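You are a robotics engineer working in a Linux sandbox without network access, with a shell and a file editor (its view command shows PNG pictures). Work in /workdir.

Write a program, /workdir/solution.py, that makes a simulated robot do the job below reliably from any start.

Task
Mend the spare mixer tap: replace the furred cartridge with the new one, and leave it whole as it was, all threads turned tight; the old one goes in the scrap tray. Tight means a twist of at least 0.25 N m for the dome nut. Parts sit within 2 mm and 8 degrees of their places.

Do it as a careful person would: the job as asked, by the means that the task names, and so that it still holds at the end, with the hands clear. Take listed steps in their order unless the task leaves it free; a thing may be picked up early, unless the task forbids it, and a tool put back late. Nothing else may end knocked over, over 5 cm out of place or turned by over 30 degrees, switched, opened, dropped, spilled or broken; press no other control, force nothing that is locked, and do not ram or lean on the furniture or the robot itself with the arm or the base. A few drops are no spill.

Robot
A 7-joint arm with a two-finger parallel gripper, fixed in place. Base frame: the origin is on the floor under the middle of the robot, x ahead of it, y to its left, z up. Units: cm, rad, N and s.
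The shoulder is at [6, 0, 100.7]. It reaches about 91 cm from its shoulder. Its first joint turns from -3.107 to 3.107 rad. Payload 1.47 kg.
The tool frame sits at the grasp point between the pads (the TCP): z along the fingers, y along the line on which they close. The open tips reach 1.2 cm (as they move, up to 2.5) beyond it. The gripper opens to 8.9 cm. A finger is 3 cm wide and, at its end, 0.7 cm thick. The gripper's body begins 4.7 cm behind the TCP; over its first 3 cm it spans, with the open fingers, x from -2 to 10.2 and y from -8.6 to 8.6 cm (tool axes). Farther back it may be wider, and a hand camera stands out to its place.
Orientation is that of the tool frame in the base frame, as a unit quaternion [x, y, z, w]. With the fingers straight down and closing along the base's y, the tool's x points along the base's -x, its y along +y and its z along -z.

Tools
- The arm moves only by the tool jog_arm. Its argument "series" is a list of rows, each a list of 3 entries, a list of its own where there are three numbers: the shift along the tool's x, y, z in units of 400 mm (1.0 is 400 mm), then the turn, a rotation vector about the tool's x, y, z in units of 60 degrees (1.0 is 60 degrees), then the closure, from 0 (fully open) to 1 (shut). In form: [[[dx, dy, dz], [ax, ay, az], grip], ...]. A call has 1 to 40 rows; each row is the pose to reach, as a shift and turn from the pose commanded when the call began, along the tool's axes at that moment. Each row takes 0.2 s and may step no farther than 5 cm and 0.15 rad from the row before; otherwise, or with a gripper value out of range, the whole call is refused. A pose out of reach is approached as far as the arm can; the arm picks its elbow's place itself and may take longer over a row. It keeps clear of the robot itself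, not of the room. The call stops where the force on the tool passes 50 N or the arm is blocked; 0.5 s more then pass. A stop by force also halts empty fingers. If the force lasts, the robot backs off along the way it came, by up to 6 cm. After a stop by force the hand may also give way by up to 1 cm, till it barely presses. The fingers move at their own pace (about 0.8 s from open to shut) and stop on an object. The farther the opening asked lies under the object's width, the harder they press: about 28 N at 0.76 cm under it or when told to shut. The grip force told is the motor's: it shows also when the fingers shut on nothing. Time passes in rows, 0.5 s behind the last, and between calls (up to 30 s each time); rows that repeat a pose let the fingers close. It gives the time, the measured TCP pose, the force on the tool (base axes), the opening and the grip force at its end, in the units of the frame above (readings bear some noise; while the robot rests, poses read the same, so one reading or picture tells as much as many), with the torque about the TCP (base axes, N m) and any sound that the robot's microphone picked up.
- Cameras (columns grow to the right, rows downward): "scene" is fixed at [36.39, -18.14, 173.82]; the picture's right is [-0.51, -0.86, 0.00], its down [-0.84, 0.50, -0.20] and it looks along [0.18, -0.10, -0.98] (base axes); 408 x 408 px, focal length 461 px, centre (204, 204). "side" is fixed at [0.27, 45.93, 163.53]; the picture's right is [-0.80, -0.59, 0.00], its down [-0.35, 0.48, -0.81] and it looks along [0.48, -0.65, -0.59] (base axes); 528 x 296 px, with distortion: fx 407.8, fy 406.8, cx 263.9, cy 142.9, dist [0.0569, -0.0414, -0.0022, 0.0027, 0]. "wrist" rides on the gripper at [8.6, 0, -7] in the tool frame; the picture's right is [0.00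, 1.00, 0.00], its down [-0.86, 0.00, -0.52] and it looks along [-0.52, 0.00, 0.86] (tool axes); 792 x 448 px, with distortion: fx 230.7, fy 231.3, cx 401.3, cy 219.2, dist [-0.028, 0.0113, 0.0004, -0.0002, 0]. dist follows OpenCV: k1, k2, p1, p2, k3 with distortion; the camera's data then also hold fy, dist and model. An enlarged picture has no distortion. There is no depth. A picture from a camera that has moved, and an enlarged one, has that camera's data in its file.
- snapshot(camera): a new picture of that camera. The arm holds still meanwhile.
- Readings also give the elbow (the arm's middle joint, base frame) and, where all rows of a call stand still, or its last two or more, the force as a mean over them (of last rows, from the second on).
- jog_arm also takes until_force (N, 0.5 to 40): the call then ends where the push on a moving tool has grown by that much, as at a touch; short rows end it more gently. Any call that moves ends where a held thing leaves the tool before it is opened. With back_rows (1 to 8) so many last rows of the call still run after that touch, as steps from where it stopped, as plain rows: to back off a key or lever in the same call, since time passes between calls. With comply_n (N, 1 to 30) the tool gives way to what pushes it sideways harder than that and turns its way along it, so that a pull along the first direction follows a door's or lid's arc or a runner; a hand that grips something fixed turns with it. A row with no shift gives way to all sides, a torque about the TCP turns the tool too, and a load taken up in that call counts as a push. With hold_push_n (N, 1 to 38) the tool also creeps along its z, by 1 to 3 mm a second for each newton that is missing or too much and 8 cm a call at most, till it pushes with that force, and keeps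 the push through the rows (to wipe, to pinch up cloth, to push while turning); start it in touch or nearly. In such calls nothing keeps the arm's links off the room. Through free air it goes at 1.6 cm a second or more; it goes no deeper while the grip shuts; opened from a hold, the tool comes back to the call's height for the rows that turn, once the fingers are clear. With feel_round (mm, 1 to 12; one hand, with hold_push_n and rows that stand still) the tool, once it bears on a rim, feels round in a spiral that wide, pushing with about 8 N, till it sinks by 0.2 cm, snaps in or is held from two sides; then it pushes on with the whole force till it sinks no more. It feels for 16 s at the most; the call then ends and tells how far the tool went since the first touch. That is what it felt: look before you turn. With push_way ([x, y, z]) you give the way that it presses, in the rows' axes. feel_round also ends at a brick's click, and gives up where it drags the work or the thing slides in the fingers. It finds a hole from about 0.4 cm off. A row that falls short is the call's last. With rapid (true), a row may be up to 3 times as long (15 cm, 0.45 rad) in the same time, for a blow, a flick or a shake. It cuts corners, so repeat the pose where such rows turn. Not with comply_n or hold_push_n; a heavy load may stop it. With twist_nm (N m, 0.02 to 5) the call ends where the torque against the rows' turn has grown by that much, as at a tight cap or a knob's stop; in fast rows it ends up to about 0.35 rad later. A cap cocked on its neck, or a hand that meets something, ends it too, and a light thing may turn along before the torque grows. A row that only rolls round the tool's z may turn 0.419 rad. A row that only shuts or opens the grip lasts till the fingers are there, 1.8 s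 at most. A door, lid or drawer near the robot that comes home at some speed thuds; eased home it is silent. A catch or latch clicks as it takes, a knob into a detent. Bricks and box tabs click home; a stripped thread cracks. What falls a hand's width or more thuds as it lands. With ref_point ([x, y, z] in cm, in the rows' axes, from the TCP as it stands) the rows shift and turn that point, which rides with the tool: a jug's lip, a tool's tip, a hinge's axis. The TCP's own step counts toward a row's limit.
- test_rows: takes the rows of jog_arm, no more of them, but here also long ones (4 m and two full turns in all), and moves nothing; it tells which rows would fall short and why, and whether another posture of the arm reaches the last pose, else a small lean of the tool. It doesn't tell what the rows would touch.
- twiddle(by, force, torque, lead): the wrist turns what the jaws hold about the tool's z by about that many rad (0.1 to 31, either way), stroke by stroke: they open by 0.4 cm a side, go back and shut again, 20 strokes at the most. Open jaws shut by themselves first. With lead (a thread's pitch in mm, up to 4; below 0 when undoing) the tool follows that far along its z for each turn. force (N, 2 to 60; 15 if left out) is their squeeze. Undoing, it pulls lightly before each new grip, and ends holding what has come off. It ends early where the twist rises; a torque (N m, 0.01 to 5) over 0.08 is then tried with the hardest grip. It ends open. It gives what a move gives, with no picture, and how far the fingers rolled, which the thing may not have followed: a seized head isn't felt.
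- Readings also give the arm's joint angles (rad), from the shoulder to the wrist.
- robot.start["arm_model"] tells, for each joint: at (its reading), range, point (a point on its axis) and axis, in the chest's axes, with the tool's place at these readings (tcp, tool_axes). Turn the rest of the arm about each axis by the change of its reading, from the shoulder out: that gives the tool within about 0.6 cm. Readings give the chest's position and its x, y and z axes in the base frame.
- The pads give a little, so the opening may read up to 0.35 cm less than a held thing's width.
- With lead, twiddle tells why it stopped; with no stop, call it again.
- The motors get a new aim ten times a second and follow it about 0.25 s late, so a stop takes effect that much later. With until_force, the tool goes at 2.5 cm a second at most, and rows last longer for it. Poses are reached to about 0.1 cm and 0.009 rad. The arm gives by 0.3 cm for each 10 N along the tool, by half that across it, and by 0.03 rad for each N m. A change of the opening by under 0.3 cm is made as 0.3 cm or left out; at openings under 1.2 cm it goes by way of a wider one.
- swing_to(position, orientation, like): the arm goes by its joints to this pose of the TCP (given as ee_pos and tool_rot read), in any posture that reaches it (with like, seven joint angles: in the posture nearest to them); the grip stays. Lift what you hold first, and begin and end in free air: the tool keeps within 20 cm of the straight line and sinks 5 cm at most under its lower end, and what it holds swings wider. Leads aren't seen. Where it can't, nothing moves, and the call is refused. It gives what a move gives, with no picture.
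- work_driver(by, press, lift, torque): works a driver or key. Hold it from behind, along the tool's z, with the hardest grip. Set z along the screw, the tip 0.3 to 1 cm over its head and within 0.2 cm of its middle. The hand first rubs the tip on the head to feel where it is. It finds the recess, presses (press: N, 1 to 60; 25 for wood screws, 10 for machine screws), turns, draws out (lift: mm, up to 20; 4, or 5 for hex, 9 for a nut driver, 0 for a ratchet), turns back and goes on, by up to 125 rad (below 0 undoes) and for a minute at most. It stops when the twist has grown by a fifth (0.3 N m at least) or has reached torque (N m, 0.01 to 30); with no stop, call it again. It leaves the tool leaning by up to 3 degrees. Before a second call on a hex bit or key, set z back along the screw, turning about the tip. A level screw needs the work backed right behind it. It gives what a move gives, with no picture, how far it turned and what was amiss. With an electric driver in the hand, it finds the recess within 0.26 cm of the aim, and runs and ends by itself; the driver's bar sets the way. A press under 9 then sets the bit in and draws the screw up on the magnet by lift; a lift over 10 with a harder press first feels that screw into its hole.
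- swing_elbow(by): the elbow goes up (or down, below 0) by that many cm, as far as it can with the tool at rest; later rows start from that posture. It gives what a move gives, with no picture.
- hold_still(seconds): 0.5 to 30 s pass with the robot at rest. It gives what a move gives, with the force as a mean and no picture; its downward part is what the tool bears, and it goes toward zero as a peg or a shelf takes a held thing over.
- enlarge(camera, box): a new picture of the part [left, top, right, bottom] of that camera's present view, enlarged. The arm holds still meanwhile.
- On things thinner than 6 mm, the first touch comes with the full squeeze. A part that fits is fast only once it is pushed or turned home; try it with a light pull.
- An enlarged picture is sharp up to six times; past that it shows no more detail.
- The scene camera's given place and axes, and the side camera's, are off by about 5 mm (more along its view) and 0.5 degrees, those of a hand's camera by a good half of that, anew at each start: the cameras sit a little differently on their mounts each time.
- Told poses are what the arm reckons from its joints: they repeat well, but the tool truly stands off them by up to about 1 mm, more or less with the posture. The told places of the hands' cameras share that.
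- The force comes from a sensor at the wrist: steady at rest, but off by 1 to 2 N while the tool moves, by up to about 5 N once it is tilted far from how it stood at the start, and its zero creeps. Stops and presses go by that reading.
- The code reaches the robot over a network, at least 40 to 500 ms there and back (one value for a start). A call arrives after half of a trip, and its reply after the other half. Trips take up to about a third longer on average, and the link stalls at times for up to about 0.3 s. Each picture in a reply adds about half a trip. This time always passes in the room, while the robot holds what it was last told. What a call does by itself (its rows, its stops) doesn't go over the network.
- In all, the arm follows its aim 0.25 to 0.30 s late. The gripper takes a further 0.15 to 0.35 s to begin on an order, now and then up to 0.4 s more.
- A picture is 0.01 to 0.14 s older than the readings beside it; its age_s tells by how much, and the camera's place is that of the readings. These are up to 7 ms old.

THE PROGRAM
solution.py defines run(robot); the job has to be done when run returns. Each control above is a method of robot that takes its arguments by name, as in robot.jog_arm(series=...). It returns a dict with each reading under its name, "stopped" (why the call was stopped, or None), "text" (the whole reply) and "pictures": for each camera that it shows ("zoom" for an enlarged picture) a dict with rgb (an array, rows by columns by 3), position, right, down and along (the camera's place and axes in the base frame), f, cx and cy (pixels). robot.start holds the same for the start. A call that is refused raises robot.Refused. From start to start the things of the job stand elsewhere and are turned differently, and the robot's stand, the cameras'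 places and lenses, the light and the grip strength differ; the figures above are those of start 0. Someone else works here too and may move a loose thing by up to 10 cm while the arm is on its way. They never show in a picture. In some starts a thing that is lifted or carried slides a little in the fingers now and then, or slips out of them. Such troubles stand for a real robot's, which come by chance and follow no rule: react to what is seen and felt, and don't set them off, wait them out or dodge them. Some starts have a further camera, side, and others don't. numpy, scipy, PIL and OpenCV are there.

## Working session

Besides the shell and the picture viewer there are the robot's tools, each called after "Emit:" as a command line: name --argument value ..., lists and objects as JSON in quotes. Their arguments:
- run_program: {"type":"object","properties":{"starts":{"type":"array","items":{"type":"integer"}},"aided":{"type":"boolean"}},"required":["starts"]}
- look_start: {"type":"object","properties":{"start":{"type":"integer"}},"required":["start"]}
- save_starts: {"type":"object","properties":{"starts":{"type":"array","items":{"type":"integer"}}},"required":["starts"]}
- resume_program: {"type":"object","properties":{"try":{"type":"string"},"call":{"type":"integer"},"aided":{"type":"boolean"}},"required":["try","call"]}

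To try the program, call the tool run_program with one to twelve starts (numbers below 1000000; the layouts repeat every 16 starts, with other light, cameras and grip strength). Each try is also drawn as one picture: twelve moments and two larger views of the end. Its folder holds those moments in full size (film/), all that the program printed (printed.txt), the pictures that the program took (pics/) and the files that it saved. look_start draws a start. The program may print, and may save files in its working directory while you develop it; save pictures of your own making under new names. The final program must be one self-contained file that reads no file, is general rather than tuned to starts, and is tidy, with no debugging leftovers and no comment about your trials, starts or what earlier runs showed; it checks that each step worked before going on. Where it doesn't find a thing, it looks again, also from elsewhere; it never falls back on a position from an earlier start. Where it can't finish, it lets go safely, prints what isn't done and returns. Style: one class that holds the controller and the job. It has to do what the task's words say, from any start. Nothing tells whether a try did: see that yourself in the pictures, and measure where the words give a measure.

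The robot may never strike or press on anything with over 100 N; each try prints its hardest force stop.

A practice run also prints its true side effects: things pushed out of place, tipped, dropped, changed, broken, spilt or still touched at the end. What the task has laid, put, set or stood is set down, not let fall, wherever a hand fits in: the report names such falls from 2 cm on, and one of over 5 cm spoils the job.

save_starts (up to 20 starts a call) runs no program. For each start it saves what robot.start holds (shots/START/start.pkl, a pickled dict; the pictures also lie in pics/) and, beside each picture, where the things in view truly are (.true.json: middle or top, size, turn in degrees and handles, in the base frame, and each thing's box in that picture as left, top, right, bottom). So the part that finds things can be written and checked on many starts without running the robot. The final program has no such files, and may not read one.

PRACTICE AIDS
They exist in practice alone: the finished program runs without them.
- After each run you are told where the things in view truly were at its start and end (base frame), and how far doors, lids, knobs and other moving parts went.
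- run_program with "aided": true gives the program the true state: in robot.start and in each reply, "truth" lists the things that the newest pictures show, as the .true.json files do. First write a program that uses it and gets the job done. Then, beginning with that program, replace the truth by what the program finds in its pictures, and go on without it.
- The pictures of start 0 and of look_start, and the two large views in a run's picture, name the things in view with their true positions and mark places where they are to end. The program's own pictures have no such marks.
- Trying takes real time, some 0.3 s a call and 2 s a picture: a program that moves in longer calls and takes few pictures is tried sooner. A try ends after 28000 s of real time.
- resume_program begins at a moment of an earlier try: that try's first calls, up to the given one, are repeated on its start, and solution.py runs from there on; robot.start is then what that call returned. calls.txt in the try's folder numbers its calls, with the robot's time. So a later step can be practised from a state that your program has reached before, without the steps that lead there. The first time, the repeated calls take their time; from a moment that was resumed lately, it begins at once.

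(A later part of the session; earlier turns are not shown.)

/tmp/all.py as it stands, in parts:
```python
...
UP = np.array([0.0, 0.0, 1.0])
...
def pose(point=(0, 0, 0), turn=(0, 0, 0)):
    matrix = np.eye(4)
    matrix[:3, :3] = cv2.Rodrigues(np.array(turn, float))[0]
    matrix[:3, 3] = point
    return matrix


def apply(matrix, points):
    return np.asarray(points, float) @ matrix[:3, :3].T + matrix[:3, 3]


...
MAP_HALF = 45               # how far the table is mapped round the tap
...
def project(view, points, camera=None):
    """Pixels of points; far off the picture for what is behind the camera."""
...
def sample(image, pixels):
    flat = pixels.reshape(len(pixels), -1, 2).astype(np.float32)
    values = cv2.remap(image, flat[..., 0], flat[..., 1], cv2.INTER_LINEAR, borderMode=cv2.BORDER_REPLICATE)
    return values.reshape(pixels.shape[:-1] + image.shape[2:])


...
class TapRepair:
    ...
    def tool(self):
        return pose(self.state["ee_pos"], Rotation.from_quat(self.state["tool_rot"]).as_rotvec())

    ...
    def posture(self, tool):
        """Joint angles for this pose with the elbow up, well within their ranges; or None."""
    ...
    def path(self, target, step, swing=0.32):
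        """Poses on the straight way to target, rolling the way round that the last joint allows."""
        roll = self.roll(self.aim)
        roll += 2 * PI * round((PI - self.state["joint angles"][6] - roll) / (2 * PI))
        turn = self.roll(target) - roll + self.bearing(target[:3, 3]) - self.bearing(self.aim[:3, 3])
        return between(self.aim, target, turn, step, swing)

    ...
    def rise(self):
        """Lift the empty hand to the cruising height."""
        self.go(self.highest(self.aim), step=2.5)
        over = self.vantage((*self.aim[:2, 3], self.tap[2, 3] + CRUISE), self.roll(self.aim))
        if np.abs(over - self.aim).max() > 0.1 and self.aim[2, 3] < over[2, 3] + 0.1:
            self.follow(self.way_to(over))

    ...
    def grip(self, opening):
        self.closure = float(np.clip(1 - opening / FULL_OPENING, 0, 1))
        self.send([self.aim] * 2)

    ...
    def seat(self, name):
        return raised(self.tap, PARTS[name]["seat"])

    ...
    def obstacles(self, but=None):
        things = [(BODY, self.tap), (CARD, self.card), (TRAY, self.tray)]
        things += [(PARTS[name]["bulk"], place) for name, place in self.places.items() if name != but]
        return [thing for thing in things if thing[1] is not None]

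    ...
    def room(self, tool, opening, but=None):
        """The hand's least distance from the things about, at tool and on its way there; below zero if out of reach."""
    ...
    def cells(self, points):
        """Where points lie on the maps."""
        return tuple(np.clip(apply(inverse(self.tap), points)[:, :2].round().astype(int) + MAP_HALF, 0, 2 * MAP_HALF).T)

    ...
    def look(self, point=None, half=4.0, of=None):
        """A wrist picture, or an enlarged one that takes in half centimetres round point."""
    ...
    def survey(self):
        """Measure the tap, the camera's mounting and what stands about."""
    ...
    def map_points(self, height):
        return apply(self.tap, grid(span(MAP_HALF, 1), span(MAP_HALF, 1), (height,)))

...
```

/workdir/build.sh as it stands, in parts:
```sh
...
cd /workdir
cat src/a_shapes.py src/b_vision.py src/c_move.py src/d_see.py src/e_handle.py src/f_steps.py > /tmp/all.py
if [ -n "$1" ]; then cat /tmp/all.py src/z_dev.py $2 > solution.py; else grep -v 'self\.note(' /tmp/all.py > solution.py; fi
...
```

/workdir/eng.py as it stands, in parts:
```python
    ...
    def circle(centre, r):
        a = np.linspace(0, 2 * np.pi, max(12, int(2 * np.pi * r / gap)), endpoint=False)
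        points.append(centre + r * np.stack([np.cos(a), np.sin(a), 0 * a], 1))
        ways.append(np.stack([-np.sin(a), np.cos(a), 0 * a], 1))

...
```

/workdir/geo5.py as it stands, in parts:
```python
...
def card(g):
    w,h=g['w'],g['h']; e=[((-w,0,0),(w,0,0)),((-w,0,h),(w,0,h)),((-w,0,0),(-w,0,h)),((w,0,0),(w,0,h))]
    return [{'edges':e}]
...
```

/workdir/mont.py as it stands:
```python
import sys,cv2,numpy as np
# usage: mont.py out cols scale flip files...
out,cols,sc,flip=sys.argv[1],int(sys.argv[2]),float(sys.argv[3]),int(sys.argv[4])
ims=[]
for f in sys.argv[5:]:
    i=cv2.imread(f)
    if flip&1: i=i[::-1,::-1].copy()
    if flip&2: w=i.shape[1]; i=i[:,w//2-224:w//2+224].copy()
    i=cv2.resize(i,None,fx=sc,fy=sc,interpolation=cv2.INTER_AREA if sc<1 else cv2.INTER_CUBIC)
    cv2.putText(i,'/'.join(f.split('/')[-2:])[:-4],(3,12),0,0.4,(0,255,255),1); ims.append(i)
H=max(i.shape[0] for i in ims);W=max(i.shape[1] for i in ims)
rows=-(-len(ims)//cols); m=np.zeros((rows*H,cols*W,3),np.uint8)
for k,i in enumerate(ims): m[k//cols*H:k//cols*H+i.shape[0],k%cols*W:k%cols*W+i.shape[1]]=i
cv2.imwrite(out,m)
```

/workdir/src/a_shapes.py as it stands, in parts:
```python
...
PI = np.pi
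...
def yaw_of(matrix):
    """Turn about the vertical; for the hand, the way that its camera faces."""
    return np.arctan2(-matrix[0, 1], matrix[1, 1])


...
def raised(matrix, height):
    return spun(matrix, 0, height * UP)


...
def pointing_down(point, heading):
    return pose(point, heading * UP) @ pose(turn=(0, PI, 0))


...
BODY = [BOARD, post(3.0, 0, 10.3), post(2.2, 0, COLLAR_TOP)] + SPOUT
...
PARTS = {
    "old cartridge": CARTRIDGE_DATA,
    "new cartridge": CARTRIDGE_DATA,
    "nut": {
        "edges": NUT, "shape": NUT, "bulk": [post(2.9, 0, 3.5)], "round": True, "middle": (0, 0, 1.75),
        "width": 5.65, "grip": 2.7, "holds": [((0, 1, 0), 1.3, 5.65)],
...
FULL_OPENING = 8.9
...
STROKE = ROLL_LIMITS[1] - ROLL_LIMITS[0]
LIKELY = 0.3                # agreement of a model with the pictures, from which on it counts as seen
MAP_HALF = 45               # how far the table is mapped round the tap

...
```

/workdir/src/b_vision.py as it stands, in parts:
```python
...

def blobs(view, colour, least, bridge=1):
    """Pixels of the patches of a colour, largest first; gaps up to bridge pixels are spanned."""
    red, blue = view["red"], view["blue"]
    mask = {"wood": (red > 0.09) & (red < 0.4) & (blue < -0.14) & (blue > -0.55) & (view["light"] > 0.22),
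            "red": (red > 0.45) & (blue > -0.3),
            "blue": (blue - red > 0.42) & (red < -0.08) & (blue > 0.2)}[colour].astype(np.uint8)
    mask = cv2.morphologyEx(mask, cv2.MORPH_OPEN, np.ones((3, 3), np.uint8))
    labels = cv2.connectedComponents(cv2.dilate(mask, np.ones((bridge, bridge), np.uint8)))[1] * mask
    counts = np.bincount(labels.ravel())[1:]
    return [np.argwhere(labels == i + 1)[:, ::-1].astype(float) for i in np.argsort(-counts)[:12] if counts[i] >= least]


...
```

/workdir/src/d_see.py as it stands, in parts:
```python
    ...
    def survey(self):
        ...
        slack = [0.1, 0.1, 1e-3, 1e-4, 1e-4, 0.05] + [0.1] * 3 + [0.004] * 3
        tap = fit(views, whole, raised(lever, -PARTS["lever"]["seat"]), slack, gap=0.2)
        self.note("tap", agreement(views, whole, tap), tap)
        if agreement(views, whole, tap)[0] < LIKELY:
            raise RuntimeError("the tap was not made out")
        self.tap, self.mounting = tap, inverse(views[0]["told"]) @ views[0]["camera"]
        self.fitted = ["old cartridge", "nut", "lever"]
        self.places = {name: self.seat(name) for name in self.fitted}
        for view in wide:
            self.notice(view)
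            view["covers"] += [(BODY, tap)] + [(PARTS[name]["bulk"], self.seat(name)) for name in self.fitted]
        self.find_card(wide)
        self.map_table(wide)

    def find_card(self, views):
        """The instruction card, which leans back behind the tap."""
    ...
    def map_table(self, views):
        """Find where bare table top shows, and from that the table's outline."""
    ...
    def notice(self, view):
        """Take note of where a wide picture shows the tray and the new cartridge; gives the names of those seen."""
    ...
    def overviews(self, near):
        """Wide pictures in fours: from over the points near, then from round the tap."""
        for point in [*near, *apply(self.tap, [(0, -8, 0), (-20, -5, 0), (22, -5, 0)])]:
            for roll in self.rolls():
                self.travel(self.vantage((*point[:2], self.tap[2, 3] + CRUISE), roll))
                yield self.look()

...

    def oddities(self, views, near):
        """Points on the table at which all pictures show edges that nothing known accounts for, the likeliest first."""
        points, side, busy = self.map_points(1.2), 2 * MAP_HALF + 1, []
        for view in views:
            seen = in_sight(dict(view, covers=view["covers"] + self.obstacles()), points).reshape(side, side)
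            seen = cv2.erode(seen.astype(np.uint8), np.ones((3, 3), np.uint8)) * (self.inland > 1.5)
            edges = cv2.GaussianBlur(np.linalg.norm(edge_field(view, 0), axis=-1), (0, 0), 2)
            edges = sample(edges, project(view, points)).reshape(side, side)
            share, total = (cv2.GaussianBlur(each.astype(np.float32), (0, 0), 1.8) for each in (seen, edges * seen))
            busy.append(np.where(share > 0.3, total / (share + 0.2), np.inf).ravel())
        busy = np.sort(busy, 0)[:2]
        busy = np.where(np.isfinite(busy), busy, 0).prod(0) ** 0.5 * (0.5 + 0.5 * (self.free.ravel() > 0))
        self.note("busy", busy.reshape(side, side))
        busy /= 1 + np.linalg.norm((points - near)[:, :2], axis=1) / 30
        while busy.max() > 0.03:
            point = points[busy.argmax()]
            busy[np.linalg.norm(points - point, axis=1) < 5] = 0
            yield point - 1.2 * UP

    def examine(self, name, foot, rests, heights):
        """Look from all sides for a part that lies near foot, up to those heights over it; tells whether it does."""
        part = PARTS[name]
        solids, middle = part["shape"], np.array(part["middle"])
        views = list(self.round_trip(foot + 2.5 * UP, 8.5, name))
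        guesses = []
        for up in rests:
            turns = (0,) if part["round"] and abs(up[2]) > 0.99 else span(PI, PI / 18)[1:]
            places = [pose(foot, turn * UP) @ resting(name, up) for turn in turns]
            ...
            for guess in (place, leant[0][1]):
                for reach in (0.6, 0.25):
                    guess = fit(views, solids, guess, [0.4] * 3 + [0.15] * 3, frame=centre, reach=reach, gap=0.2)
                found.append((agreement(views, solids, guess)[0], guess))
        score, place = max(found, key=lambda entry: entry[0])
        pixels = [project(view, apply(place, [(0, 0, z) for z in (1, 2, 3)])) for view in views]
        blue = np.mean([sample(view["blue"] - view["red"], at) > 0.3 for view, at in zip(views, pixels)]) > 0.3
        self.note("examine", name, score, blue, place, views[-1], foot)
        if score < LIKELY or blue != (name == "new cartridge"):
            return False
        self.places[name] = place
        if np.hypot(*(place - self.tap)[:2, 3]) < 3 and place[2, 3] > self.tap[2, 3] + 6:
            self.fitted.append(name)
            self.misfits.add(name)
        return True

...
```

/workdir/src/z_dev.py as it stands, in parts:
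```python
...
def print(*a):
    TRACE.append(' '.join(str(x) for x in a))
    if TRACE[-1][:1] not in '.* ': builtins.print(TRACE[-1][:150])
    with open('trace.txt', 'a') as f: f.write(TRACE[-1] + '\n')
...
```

```bash
cd /workdir && for s in 3 1 7; do echo == $s; grep -B2 -A1 "^Trouble: .*\(slipped\|missed\)" runs/012_start$s/trace.txt | grep -v "^  " | cut -c1-250; grep "examine\|regrip\|busy" runs/012_start$s/trace.txt | grep '^\*' | cut -c1-220; done
```

```text
== 3
* 40 park <[-2.0, -12.0, -0.0] yaw -0.1 tilt 0.0>
. 41 travel<set_down<park t72.5 p[58.1, -22.79, 93.23] h89.8 tl0 F[0.0, -0.1, 0.1] Tz0.01 w3.13 f1.6 q7 1.02 stopped in row 9: the held thing left the tool; the commanded pose is  {'heard': 'thud'}
Trouble: the lever slipped in the fingers.
--
. 116 unscrew_nut<take_off<put_aside t272.4 p[63.46, -23.56, 88.97] h-51.1 tl0 F[-0.1, 0.3, -1.0] Tz0.01 w5.64 f28.0 q7 -2.59  
. 117 draw_out<take_off<put_aside t274.2 p[63.5, -23.5, 90.95] h-51.1 tl0 F[0.1, 0.6, 0.7] Tz0.0 w2.24 f2.4 q7 -2.60 stopped in row 5: the held thing left the tool; the commanded pose is  
Trouble: the nut slipped in the fingers.
--
. 127 grip<close_on<take t293.1 p[63.44, -23.44, 90.95] h-72.3 tl0 F[1.04, 0.17, 1.43] Tz-0.07 w1.09 f28.1 q7 -2.24  
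. 128 grip<close_on<take t294.9 p[63.38, -23.49, 90.82] h-72.0 tl0 F[0.32, 0.13, 1.38] Tz0.0 w6.83 f0.1 q7 -2.25  
Trouble: the fingers missed the nut.
* 57 examine lever 0.16 False <[63.96, -26.95, 90.24] yaw -74.0 tilt 16.3> [63.5, -25.6, 88.15] ERR [16.74, -5.94, 16.53] yaw -48.0 truetilt 176
* busy max 0.4851868748664856
* 80 examine lever 0.32 False <[56.38, -28.3, 75.17] yaw -25.7 tilt 159.5> [55.5, -26.6, 74.05] ERR [3.98, -2.05, -0.53] yaw 0.3 truetilt 176
* 139 examine nut 0.59 False <[63.51, -23.6, 84.88] yaw 2.0 tilt 0.1> [63.5, -23.6, 84.43] ERR [0.01, -0.1, 0.03] yaw -40.0 truetilt 0
== 1
* 39 park <[-2.0, -12.0, -0.0] yaw -0.1 tilt 0.0>
. 40 travel<set_down<park t62.5 p[48.35, -26.89, 86.06] h90.1 tl0 F[0.3, 0.0, 0.0] Tz0.0 w2.6 f1.3 q7 1.00 stopped in row 19: the held thing left the tool; the commanded pose is {'heard': 'thud'}
Trouble: the lever slipped in the fingers.
* busy max 0.5318202376365662
* 61 examine lever 0.23 False <[50.13, -24.52, 75.41] yaw -60.1 tilt 74.0> [48.45, -28.53, 74.01] ERR [1.93, -16.66, -0.02] yaw -142.1 truetilt 176
* 73 examine lever 0.14 False <[39.91, -26.84, 76.54] yaw 82.5 tilt 102.0> [43.44, -29.52, 74.02] ERR [-6.31, -16.32, -0.26] yaw 0.5 truetilt 176
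* busy max 0.481344997882843
* 96 examine lever 0.21 False <[50.83, -23.96, 74.42] yaw -118.8 tilt 78.8> [52.46, -24.54, 74.01] ERR [2.37, -16.16, -0.21] yaw 159.2 truetilt 176
* busy max 0.5595235228538513
* 119 examine lever 0.2 False <[45.32, -42.26, 75.37] yaw -10.7 tilt 82.3> [47.42, -42.53, 74.01] ERR [-0.82, -32.31, 0.2] yaw -92.7 truetilt 176
* 131 examine lever 0.58 False <[49.33, -15.41, 76.74] yaw -98.4 tilt 175.0> [49.48, -13.53, 74.02] ERR [-0.01, -0.01, -0.04] yaw 179.6 truetilt 176
* 310 regrip lever <[49.33, -15.41, 76.74] yaw -98.4 tilt 175.0> <[50.29, -15.66, 77.87] yaw 171.6 tilt 145.3> 4.4 [-0.15 0.99 0]
* busy max 0.5808311104774475
* 354 examine lever 0.56 False <[50.67, -16.28, 76.12] yaw -4.0 tilt 89.1> [52.48, -15.54, 74.01] ERR [-0.01, -0.09, 0.01] yaw -84.0 truetilt 89
* 354 regrip lever <[50.67, -16.28, 76.12] yaw -4.0 tilt 89.1> <[52.02, -16.19, 78.3] yaw 79.9 tilt 171.4> 2.7 [0 0.64 0.77]
* busy max 0.6206352114677429
* 402 examine lever 0.59 False <[49.9, -15.79, 74.01] yaw 69.0 tilt 0.2> [51.48, -13.54, 74.01] ERR [-0.08, -0.03, -0.0] yaw 0.0 truetilt 0
== 7
* 226 hold lever [0.55 0.55] <[51.66, -16.54, 75.5] yaw -89.9 tilt 0.1> <[0.03, 0.04, 0.0] yaw -0.2 tilt 0.1> ERR [0.07, 0.06, 0.01] yaw 0.1 truetilt 0
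. 227 travel<offer<put_on t434.6 p[53.91, -16.93, 86.56] h90.3 tl0 F[-0.5, 0.8, -0.8] Tz0.01 w3.29 f0.0 q7 1.22 stopped in row 9: the held thing left the tool; the commanded pose is  
Trouble: the lever slipped in the fingers.
--
* 265 park <[2.56, -14.03, 2.2] yaw 107.5 tilt 90.0>
. 266 travel<set_down<park t520.9 p[48.54, -18.41, 81.7] h-122.9 tl27 F[-0.5, 0.8, -1.1] Tz0.06 w0.55 f1.8 q7 -0.82 stopped in row 6: the held thing left the tool; the commanded pose is  
Trouble: the lever slipped in the fingers.
--
* 390 hold lever [0.56 0.56] <[53.8, -6.53, 75.53] yaw 90.1 tilt 0.3> <[0.02, -0.07, 0.02] yaw 0.6 tilt 0.3> ERR [0.09, 0.16, 0.05] yaw 0.1 truetilt 0
. 391 travel<offer<put_on t811.2 p[56.59, -10.06, 83.78] h-143.2 tl0 F[-0.5, 1.1, 0.0] Tz0.02 w1.92 f1.9 q7 -0.78 stopped in row 12: the held thing left the tool; the commanded pose is 
Trouble: the lever slipped in the fingers.
* busy max 0.6407871246337891
* 248 examine lever 0.56 False <[48.33, -18.96, 76.74] yaw 151.2 tilt 174.9> [51.6, -20.45, 74.0] ERR [0.1, 0.09, -0.02] yaw -179.8 truetilt 176
* 248 regrip lever <[48.33, -18.96, 76.74] yaw 151.2 tilt 174.9> <[48.71, -18.05, 77.87] yaw -118.8 tilt 145.3> 4.4 [-0.15 -0.99 0]
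* busy max 0.6662333607673645
* 291 examine lever 0.6 False <[49.16, -19.56, 76.95] yaw 150.2 tilt 165.9> [50.6, -21.45, 74.0] ERR [0.07, 0.07, -0.1] yaw -178.8 truetilt 166
* 291 regrip lever <[49.16, -19.56, 76.95] yaw 150.2 tilt 165.9> <[48.43, -20.26, 78.06] yaw 59.6 tilt 143.2> 4.4 [-0.15 0.99 0]
* busy max 0.602456271648407
* 336 examine lever 0.56 False <[53.23, -7.35, 76.11] yaw -25.8 tilt 89.3> [55.54, -6.43, 74.01] ERR [0.06, 0.06, -0.0] yaw -84.8 truetilt 89
* 336 regrip lever <[53.23, -7.35, 76.11] yaw -25.8 tilt 89.3> <[54.54, -7.75, 78.29] yaw 59.1 tilt 171.4> 2.7 [0 0.64 0.77]
* busy max 0.6010010838508606
* 381 examine lever 0.62 False <[53.7, -6.53, 73.97] yaw 89.6 tilt 0.2> [53.54, -5.44, 74.01] ERR [0.03, 0.07, -0.04] yaw 0.6 truetilt 0
* busy max 0.6287551522254944
* 412 examine lever 0.62 False <[54.92, -10.55, 73.97] yaw 35.2 tilt 0.2> [56.56, -10.43, 74.0] ERR [0.05, 0.08, -0.03] yaw 0.2 truetilt 0
* 412 regrip lever <[54.92, -10.55, 73.97] yaw 35.2 tilt 0.0> <[54.19, -11.06, 77.01] yaw -144.8 tilt 154.2> 4.4 [0 0 1]
* busy max 0.5320526957511902
* 466 examine lever 0.62 False <[48.95, -16.35, 73.97] yaw 38.1 tilt 0.5> [50.58, -15.45, 74.0] ERR [0.07, 0.13, -0.02] yaw 0.1 truetilt 0
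```

View /workdir/runs/012_start3/film.png

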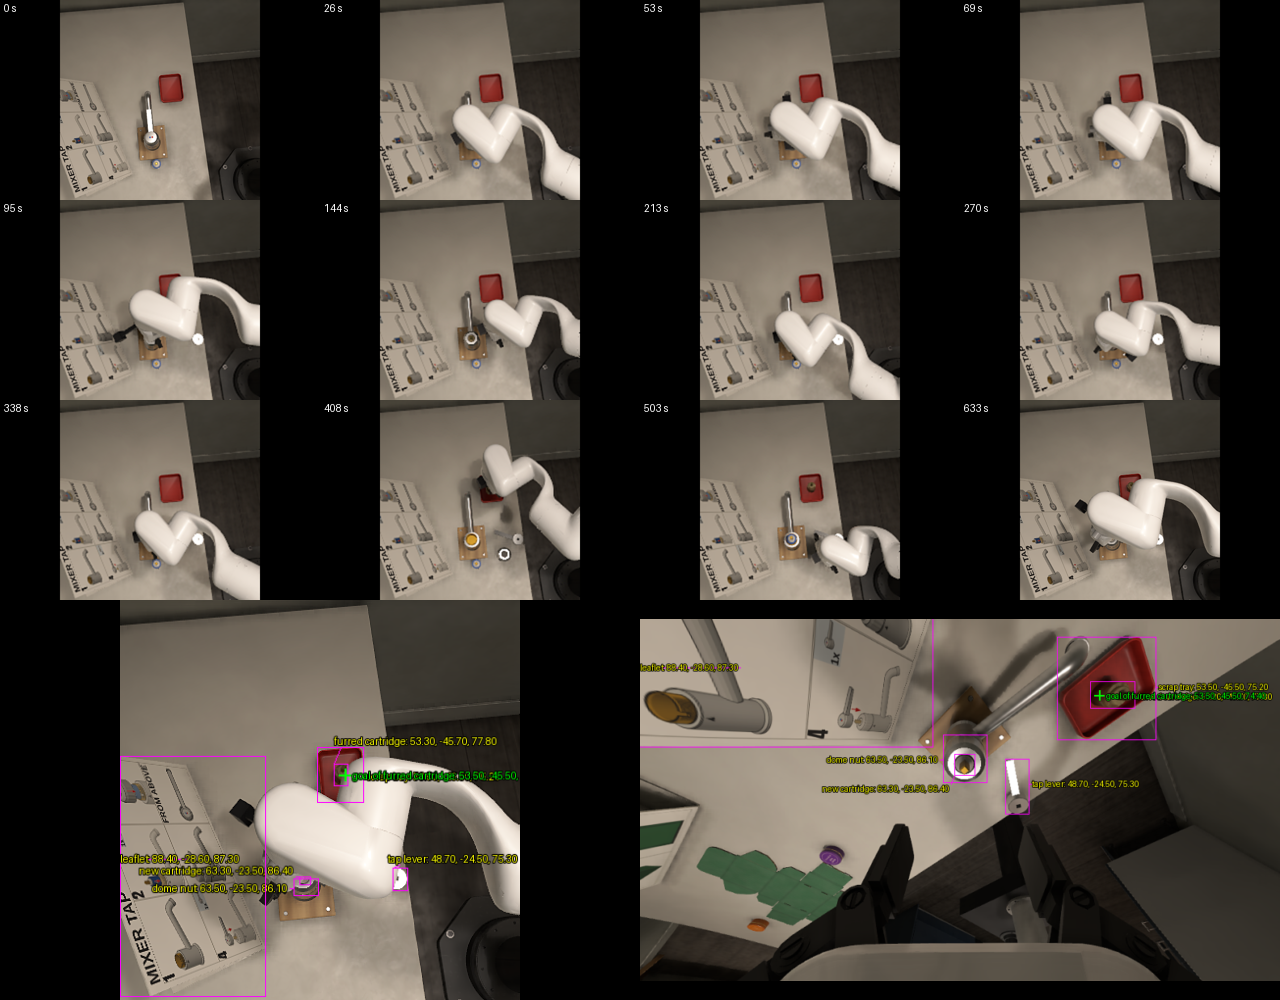

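```bash
cd /workdir && ls runs/012_start1/busy* runs/012_start3/busy* && python3 mont.py /tmp/m.png 4 0.9 0 $(ls runs/012_start1/busy*.png | head -3) runs/012_start1/bare.png runs/012_start3/busy*.png runs/012_start3/bare.png $(ls runs/012_start7/busy*.png | head -2); ls runs/012_start1/pics | sed -n '14,30p' | tr '\n' ' '
```

```text
runs/012_start1/busy052.png
runs/012_start1/busy084.png
runs/012_start1/busy107.png
runs/012_start1/busy345.png
runs/012_start1/busy393.png
runs/012_start3/busy068.png
008_zoom.png 009_wrist.json 009_wrist.png 011_zoom.json 011_zoom.png 012_wrist.json 012_wrist.png 015_zoom.json 015_zoom.png 016_wrist.json 016_wrist.png 024_zoom.json 024_zoom.png 027_zoom.json 027_zoom.png 029_zoom.json 029_zoom.png 
```

View /tmp/m.png

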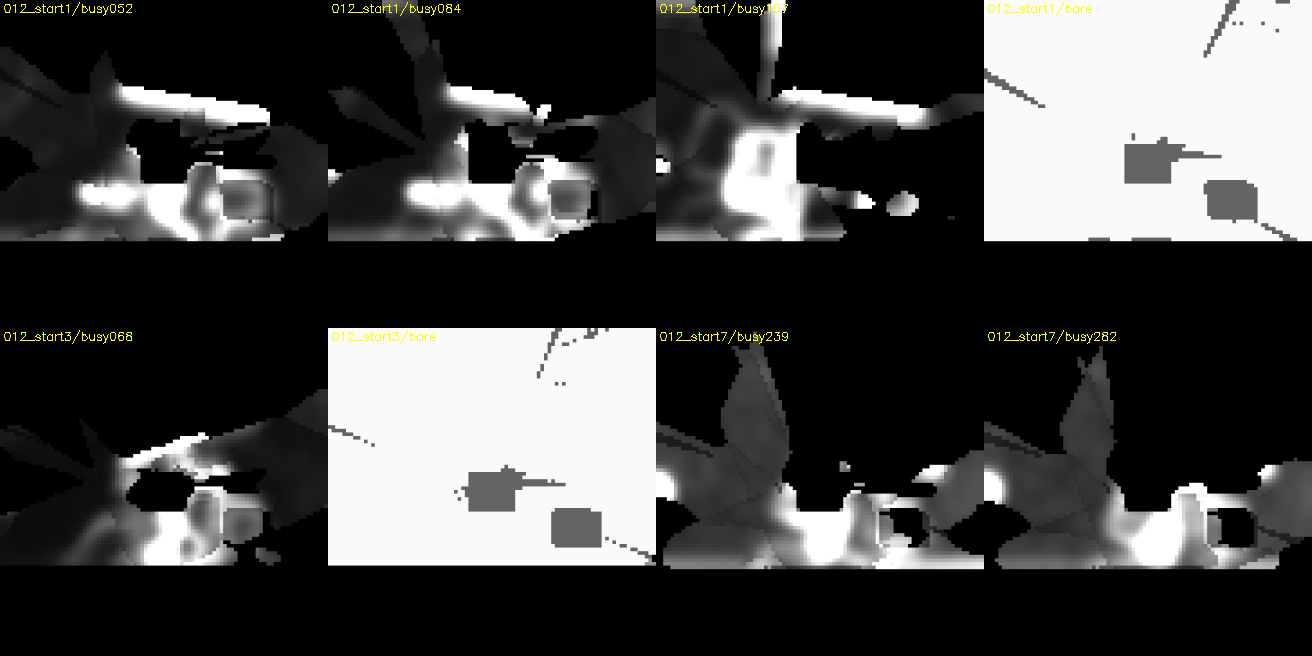

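```bash
cd /workdir && cat > replay.py <<'EOF'
import os; os.environ['OMP_NUM_THREADS']='1'
import pickle, re, sys, time, glob, types
src=''.join(open('/workdir/src/'+f).read() for f in 'a_shapes.py b_vision.py c_move.py d_see.py e_handle.py f_steps.py'.split())
exec(compile(src,'/tmp/all.py','exec')); open('/tmp/all.py','w').write(src)
NAMES={'nut':'dome nut','lever':'tap lever','old cartridge':'furred cartridge','new cartridge':'new cartridge'}
def dec(o):
    return dict(o,pictures={c:dict(p,rgb=cv2.imdecode(p['rgb'],1)) for c,p in o['pictures'].items()})
class Fake:
    Refused=ZeroDivisionError
    def __init__(s,log): s.log=log; s.n=0; s.start=dec(log[0][2])
    def __getattr__(s,name):
        def call(**kw):
            s.n+=1; assert s.log[s.n][0]==name,(s.n,name,s.log[s.n][0]); return dec(s.log[s.n][2])
        return call
class Job(TapRepair):
    def note(self,*w): self.last=w
    def at(self,i,of=None):
        self.state=next(self.robot.log[j][2] for j in range(i,-1,-1) if 'ee_pos' in self.robot.log[j][2] and self.robot.log[j][0]!='test_rows')
        self.aim=self.tool(); self.robot.n=i-1
        return self.look(None if self.robot.log[i][0]=='snapshot' else np.zeros(3),4,of)
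    def truth(self,i):
        T={}
        for _,_,o in self.robot.log[:i+1]:
            for t in o.get('truth') or []: T[t['name']]=t
        return T
def load(run):
    log=pickle.load(open(f'/workdir/runs/{run}/log.pkl','rb')); job=Job(Fake(log)); c=f'/workdir/runs/{run}/survey.pkl'
    keys='tap card tray mounting free inland places fitted'.split()
    if os.path.exists(c): job.__dict__.update(pickle.load(open(c,'rb')))
    else:
        job.survey(); pickle.dump({k:job.__dict__[k] for k in keys},open(c,'wb'))
    return job
def rgb(view): return np.clip((view['soft']/16)**2-6,0,255).astype(np.uint8)[...,::-1].copy()
EOF
cat > t2.py <<'EOF'
from replay import *
cases=[]
for run in ['012_start1','012_start3','012_start5','012_start6','012_start7']:
    job=load(run); tr=open(f'runs/{run}/trace.txt').read()
    for f in sorted(glob.glob(f'runs/{run}/busy*.png')):
        n=int(f[-7:-4]); idx=[i for i in range(n+1) if job.robot.log[i][0]=='snapshot'][-4:]
        name=next(m.group(2) for m in re.finditer(r'^\* (\d+) examine (lever|nut|new cartridge|old cartridge)',tr,re.M) if int(m.group(1))>n)
        T=job.truth(n); cases.append((run,idx,name)); print(run,idx,name,T[NAMES[name]]['centre'],T[NAMES[name]]['tilt'])
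pickle.dump(cases,open('cases.pkl','wb'))
job=load('012_start1'); idx=cases[0][1]
cv2.imwrite('/tmp/m.png',np.vstack([np.hstack([rgb(job.at(i)) for i in idx[k:k+2]]) for k in (0,2)]))
EOF
python3 t2.py
```

```text
012_start1 [46, 48, 50, 52] lever [49.9, -11.6, 75.3] 176
012_start1 [78, 80, 82, 84] lever [49.9, -11.6, 75.3] 176
012_start1 [101, 103, 105, 107] lever [49.9, -11.6, 75.3] 176
012_start1 [339, 341, 343, 345] lever [53.1, -12.9, 75.6] 89
012_start1 [387, 389, 391, 393] lever [51.3, -12.3, 75.8] 0
012_start3 [62, 64, 66, 68] lever [48.7, -24.5, 75.3] 176
012_start6 [166, 168, 170, 172] nut [74.8, -6.4, 75.8] 0Traceback (most recent call last):
  File "/workdir/t2.py", line 4, in <module>
    job=load(run); tr=open(f'runs/{run}/trace.txt').read()
  File "/workdir/replay.py", line 31, in load
    job.survey(); pickle.dump({k:job.__dict__[k] for k in keys},open(c,'wb'))
    ~~~~~~~~~~^^
  File "/tmp/all.py", line 865, in survey
    lever[2, 3] = self.touch_lever(lever)
                  ~~~~~~~~~~~~~~~~^^^^^^^
  File "/tmp/all.py", line 749, in touch_lever
    self.settle(raised(top, 1.6))
    ~~~~~~~~~~~^^^^^^^^^^^^^^^^^^
  File "/tmp/all.py", line 675, in settle
    self.go(target, step=1.2, rest=1)
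    ~~~~~~~^^^^^^^^^^^^^^^^^^^^^^^^^^
  File "/tmp/all.py", line 670, in go
    return self.follow(self.path(target, step, swing) + [target] * rest, **options)
           ~~~~~~~~~~~^^^^^^^^^^^^^^^^^^^^^^^^^^^^^^^^^^^^^^^^^^^^^^^^^^^^^^^^^^^^^
  File "/tmp/all.py", line 661, in follow
    if self.send(poses, **options):
       ~~~~~~~~~^^^^^^^^^^^^^^^^^^
  File "/tmp/all.py", line 647, in send
    raise RuntimeError(f"the arm was stopped: {stopped}")
RuntimeError: the arm was stopped: stopped in row 14: the force on the tool changed by as much as was asked; the commanded pose now lies on the row's line, as far along as the tool got
```

View /tmp/m.png

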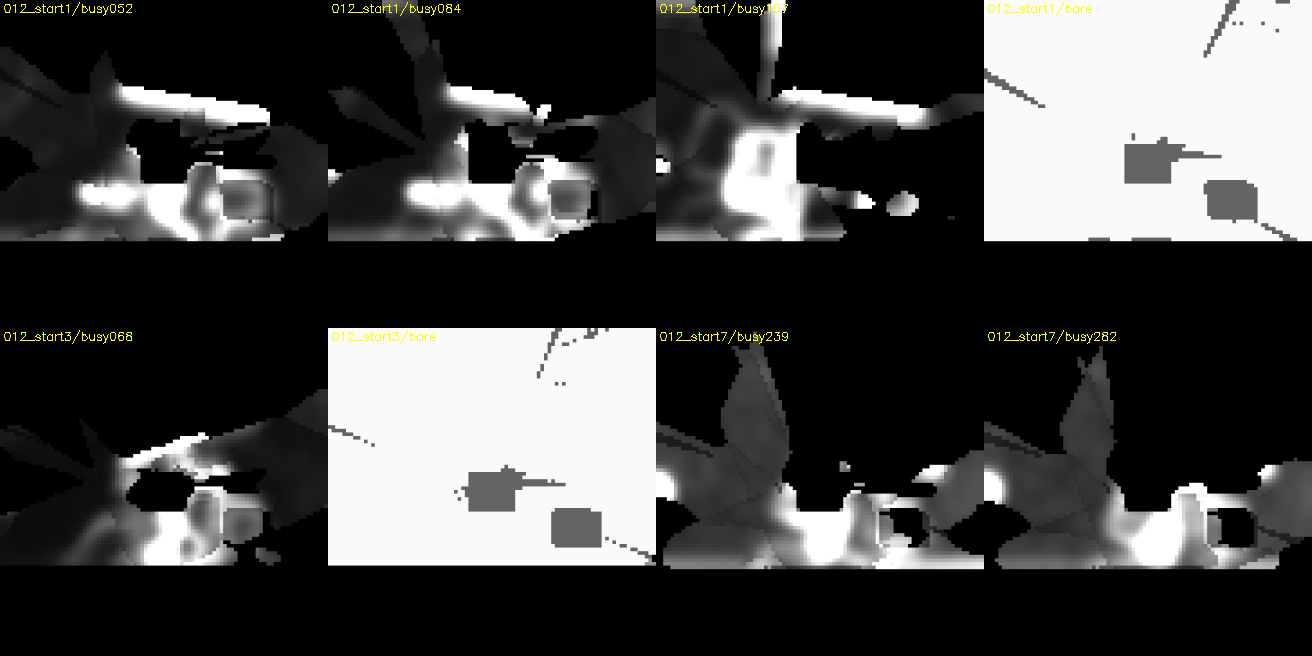

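```bash
cd /workdir && python3 - <<'EOF'
s=open('replay.py').read()
s=s.replace('''            s.n+=1; assert s.log[s.n][0]==name,(s.n,name,s.log[s.n][0]); return dec(s.log[s.n][2])
''','''            key=lambda n,k:(n,'until_force' in k)
            if key(name,kw)==('jog_arm',False) and key(*s.log[s.n+1][:2])!=key(name,kw): return dec(s.log[s.n][2])
            s.n+=1
            while key(*s.log[s.n][:2])!=key(name,kw): s.n+=1
            return dec(s.log[s.n][2])
''')
open('replay.py','w').write(s)
EOF
python3 t2.py | tail -6
```

```text
012_start7 [233, 235, 237, 239] lever [51.6, -20.9, 75.3] 176
012_start7 [276, 278, 280, 282] lever [52.6, -21.6, 76.2] 166
012_start7 [321, 323, 325, 327] lever [56.6, -5.2, 75.6] 89
012_start7 [366, 368, 370, 372] lever [53.7, -2.9, 75.8] 0
012_start7 [397, 399, 401, 403] lever [57.9, -8.5, 75.8] 0
012_start7 [448, 450, 452, 454] lever [51.8, -14.2, 75.8] 0
```

View /tmp/m.png

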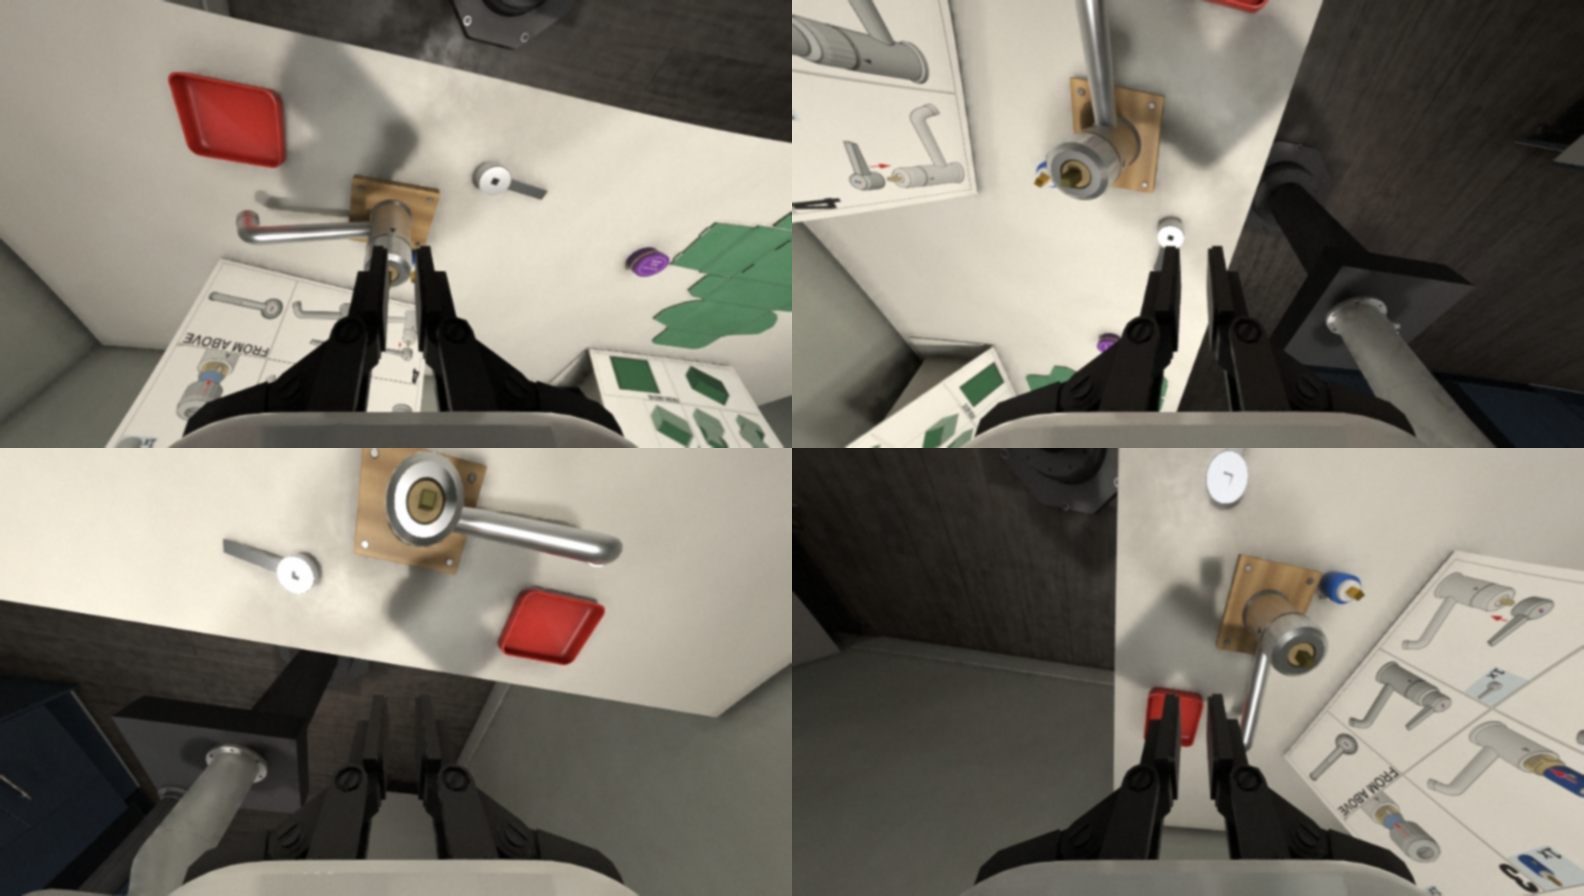

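```bash
cd /workdir && cat > t3.py <<'EOF'
from replay import *
def uncovered(view, things, margin):
    mask=np.ones(view["size"][::-1],np.uint8)
    for solids,place in things:
        for solid in solids:
            px=project(view,apply(place,solid["skin"])); px=px[px[:,0]>-5e3]
            if len(px): cv2.fillConvexPoly(mask,cv2.convexHull(px.round().astype(np.int32)),0)
    return cv2.erode(mask,np.ones((2*margin+1,)*2,np.uint8))
def oddities(self,views,near):
    points,side=self.map_points(1.5),2*MAP_HALF+1
    total=share=0
    for view in views:
        soft=cv2.GaussianBlur(view["soft"].mean(-1),(0,0),0.8)
        sharp=np.abs(cv2.Laplacian(soft,cv2.CV_32F))
        mask=uncovered(view,view["covers"]+self.obstacles(),8)
        sharp=np.clip(sharp-max(0.5,4*np.median(sharp)),0,1.5)*mask
        px=project(view,points)
        inside=((px>3)&(px<view["size"]-4)).all(-1)*(self.inland.ravel()>2.5)
        total=total+inside*sample(cv2.GaussianBlur(sharp,(0,0),2),px); share=share+inside*sample(mask,px)
    total,share=(cv2.GaussianBlur(e.reshape(side,side).astype(np.float32),(0,0),2.0) for e in (total,share))
    return total/(share+1),points
cases=pickle.load(open('cases.pkl','rb')); ims=[]
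for run,idx,name in cases:
    job=load(run); T=job.truth(idx[-1])
    job.places={k:pose(np.array(T[v]['centre'])-(0,0,{'nut':1.75,'lever':1.8}.get(k,3.4)),np.radians(T[v]['yaw'])*UP)@pose((-3.7*(k=='lever'),0,0)) for k,v in NAMES.items() if k!=name and v in T}
    views=[job.at(i) for i in idx]
    busy,points=oddities(job,views,None); true=np.array(T[NAMES[name]]['centre'])
    im=cv2.cvtColor(cv2.resize((busy*1500).clip(0,255).T[::-1].astype(np.uint8),None,fx=3,fy=3,interpolation=cv2.INTER_NEAREST),cv2.COLOR_GRAY2BGR)
    c=job.cells([true]); cv2.circle(im,(int(c[0][0])*3,(90-int(c[1][0]))*3),15,(0,0,255),1); ims.append(im[:220])
    b=busy.ravel().copy(); out=[]
    for k in range(4):
        p=points[b.argmax()]; out.append(f"{b.max():.3f}@{np.hypot(*(p-true)[:2]):.0f}"); b[np.linalg.norm(points-p,axis=1)<7]=0
    print(run,idx[-1],name,out)
while len(ims)%5: ims.append(ims[0]*0)
cv2.imwrite('/tmp/m.png',np.vstack([np.hstack(ims[k:k+5]) for k in range(0,len(ims),5)]))
EOF
python3 t3.py
```

```text
012_start1 52 lever ['0.431@29', '0.394@4', '0.279@3', '0.095@32']
012_start1 84 lever ['0.440@4', '0.404@29', '0.342@3', '0.083@32']
012_start1 107 lever ['0.429@2', '0.255@5', '0.245@30', '0.064@30']
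012_start1 345 lever ['0.457@3', '0.334@30', '0.223@5', '0.076@62']
012_start1 393 lever ['0.458@30', '0.427@4', '0.302@4', '0.082@56']
012_start3 68 lever ['0.461@2', '0.449@48', '0.241@5', '0.113@23']
012_start6 172 nut ['0.425@0', '0.272@37', '0.083@36', '0.081@39']
012_start7 239 lever ['0.408@49', '0.369@3', '0.099@4', '0.042@42']
012_start7 282 lever ['0.443@49', '0.345@3', '0.171@4', '0.073@14']
012_start7 327 lever ['0.364@2', '0.299@33', '0.135@5', '0.037@27']
012_start7 372 lever ['0.372@3', '0.312@31', '0.244@4', '0.034@19']
012_start7 403 lever ['0.450@2', '0.436@36', '0.245@5', '0.071@57']
012_start7 454 lever ['0.345@4', '0.322@43', '0.221@3', '0.041@11']
```

View /tmp/m.png

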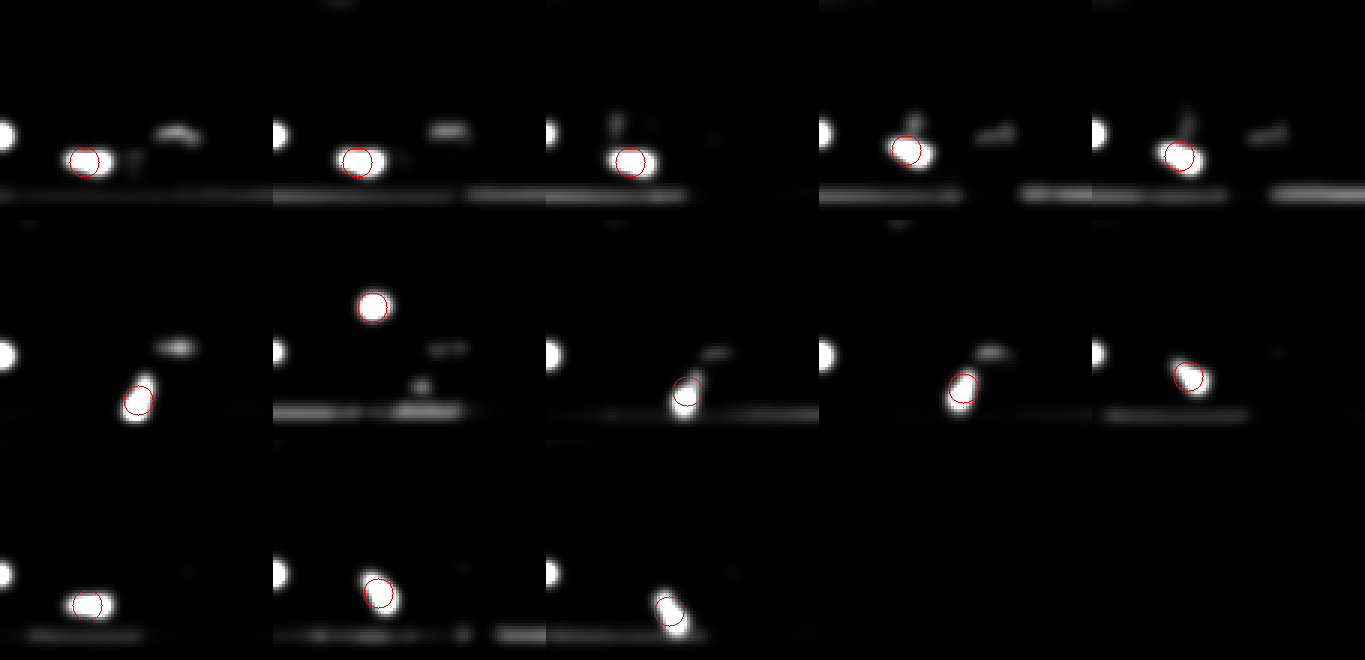

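```bash
cd /workdir && python3 - <<'EOF'
s=open('src/b_vision.py').read()
s=s.replace('''def blobs(view''','''def uncovered(view, things):
    """A picture that is 1 where the things do not show, with some margin round them."""
    mask = np.ones(view["size"][::-1], np.uint8)
    for solids, place in things:
        for solid in solids:
            pixels = project(view, apply(place, solid["skin"])).round().astype(np.int32)
            if (pixels > -5000).any():
                cv2.fillConvexPoly(mask, cv2.convexHull(pixels[pixels[:, 0] > -5000]), 0)
    return cv2.erode(mask, np.ones((17, 17), np.uint8))


def sharpness(view):
    """A picture of the sharp edges, which leaves out shadows and grain."""
    bend = np.abs(cv2.Laplacian(cv2.GaussianBlur(view["soft"].mean(-1), (0, 0), 0.8), cv2.CV_32F))
    return np.clip(bend - max(0.5, 4 * np.median(bend)), 0, 1.5)


def blobs(view''')
open('src/b_vision.py','w').write(s)

s=open('src/d_see.py').read()
i=s.index('    def oddities('); j=s.index('    def examine(')
s=s[:i]+'''    def oddities(self, views, near):
        """Points on the table at which the pictures show something that is not known, the likeliest first."""
        points, sums = self.map_points(1.5), 0
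        for view in views:
            mask, pixels = uncovered(view, view["covers"] + self.obstacles()), project(view, points)
            inside = ((pixels > 3) & (pixels < view["size"] - 4)).all(-1) & (self.inland.ravel() > 2.5)
            sharp = cv2.GaussianBlur(sharpness(view) * mask, (0, 0), 2)
            sums = sums + np.c_[sample(sharp, pixels), sample(mask, pixels)] * inside[:, None]
        sharp, seen = cv2.GaussianBlur(sums.reshape(*self.inland.shape, 2), (0, 0), 2).reshape(-1, 2).T
        busy = sharp / (seen + 1) / (1 + np.linalg.norm((points - near)[:, :2], axis=1) / 25)
        self.note("busy", busy.reshape(self.inland.shape))
        while busy.max() > 0.04:
            around = np.linalg.norm(points - points[busy.argmax()], axis=1) < 9
            yield points[around & (busy > 0.4 * busy.max())].mean(0) - 1.5 * UP
            busy[around] = 0

'''+s[j:]
s=s.replace('''        if score < LIKELY or blue != (name == "new cartridge"):''','''        if score < SURE or blue != (name == "new cartridge"):''')
s=s.replace('''        """Wide pictures in fours: from over the points near, then from round the tap."""
''','''        """Wide pictures in fours: from over the points near, then from round the tap."""
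        self.rise()
        self.grip(FULL_OPENING)
''')
s=s.replace('''        for view in wide:
            self.notice(view)
            view["covers"] += [(BODY, tap)] + [(PARTS[name]["bulk"], self.seat(name)) for name in self.fitted]
        self.find_card(wide)
        self.map_table(wide)
''','''        for view in wide:
            view["covers"] += self.obstacles()
        self.find_card(wide)
        self.map_table(wide)
        for view in wide:
            self.notice(view)
''')
open('src/d_see.py','w').write(s)

s=open('src/a_shapes.py').read()
s=s.replace('''LIKELY = 0.3                # agreement of a model with the pictures, from which on it counts as seen
''','''LIKELY = 0.3                # agreement with the pictures that shows a model to be where it is expected
SURE = 0.42                 # and that shows it anywhere
''')
open('src/a_shapes.py','w').write(s)
EOF
cat > t4.py <<'EOF'
from replay import *
job=load('012_start6'); job.at(184)
job.fitted=['new cartridge']; job.places={'new cartridge':job.seat('new cartridge'),'nut':pose((74.92,-6.27,73.96))}
print(job.card[:3,3],np.degrees(yaw_of(job.card)))
for h in np.arange(12)*PI/6:
    t=job.places['nut']@pointing_down(2.7*UP,h); a=job.posture(t); b=job.posture(raised(t,6))
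    print(round(np.degrees(h)),round(job.room(t,7.45,'nut'),2),None if a is None else a.round(2),None if b is None else b.round(2))
print(job.arm['range'])
EOF
python3 t4.py
```

```text
[ 70.85369666 -34.49302614  74.0233402 ] -82.0886226732718
0 -1.0 None None
30 -1.85 [-0.09  1.03  0.    1.05 -0.    1.06  2.53] [-0.09  0.95  0.    1.01 -0.    1.17  2.53]
60 -1.06 [-0.09  1.03  0.    1.05 -0.    1.06  2.  ] [-0.09  0.95  0.    1.01 -0.    1.17  2.  ]
90 -4.08 [-0.09  1.03  0.    1.05 -0.    1.06  1.48] [-0.09  0.95  0.    1.01 -0.    1.17  1.48]
120 -4.85 [-0.09  1.03  0.    1.05 -0.    1.06  0.96] [-0.09  0.95  0.    1.01 -0.    1.17  0.96]
150 -2.31 [-0.09  1.03  0.    1.05 -0.    1.06  0.43] [-0.09  0.95  0.    1.01 -0.    1.17  0.43]
180 -1.99 [-0.09  1.03  0.    1.05 -0.    1.06 -0.09] [-0.09  0.95  0.    1.01 -0.    1.17 -0.09]
210 -1.85 [-0.09  1.03  0.    1.05 -0.    1.06 -0.61] [-0.09  0.95  0.    1.01 -0.    1.17 -0.61]
240 -0.28 [-0.09  1.03  0.    1.05 -0.    1.06 -1.14] [-0.09  0.95  0.    1.01 -0.    1.17 -1.14]
270 -0.19 [-0.09  1.03  0.    1.05 -0.    1.06 -1.66] [-0.09  0.95  0.    1.01 -0.    1.17 -1.66]
300 -0.4 [-0.09  1.03  0.    1.05 -0.    1.06 -2.19] [-0.09  0.95  0.    1.01 -0.    1.17 -2.19]
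330 -1.0 None None
[[-3.05433  3.05433]
 [-2.02458  2.05949]
 [-3.05433  3.05433]
 [-0.05236  3.15905]
 [-3.05433  3.05433]
 [-1.65806  3.10669]
 [-3.05433  3.05433]]
```

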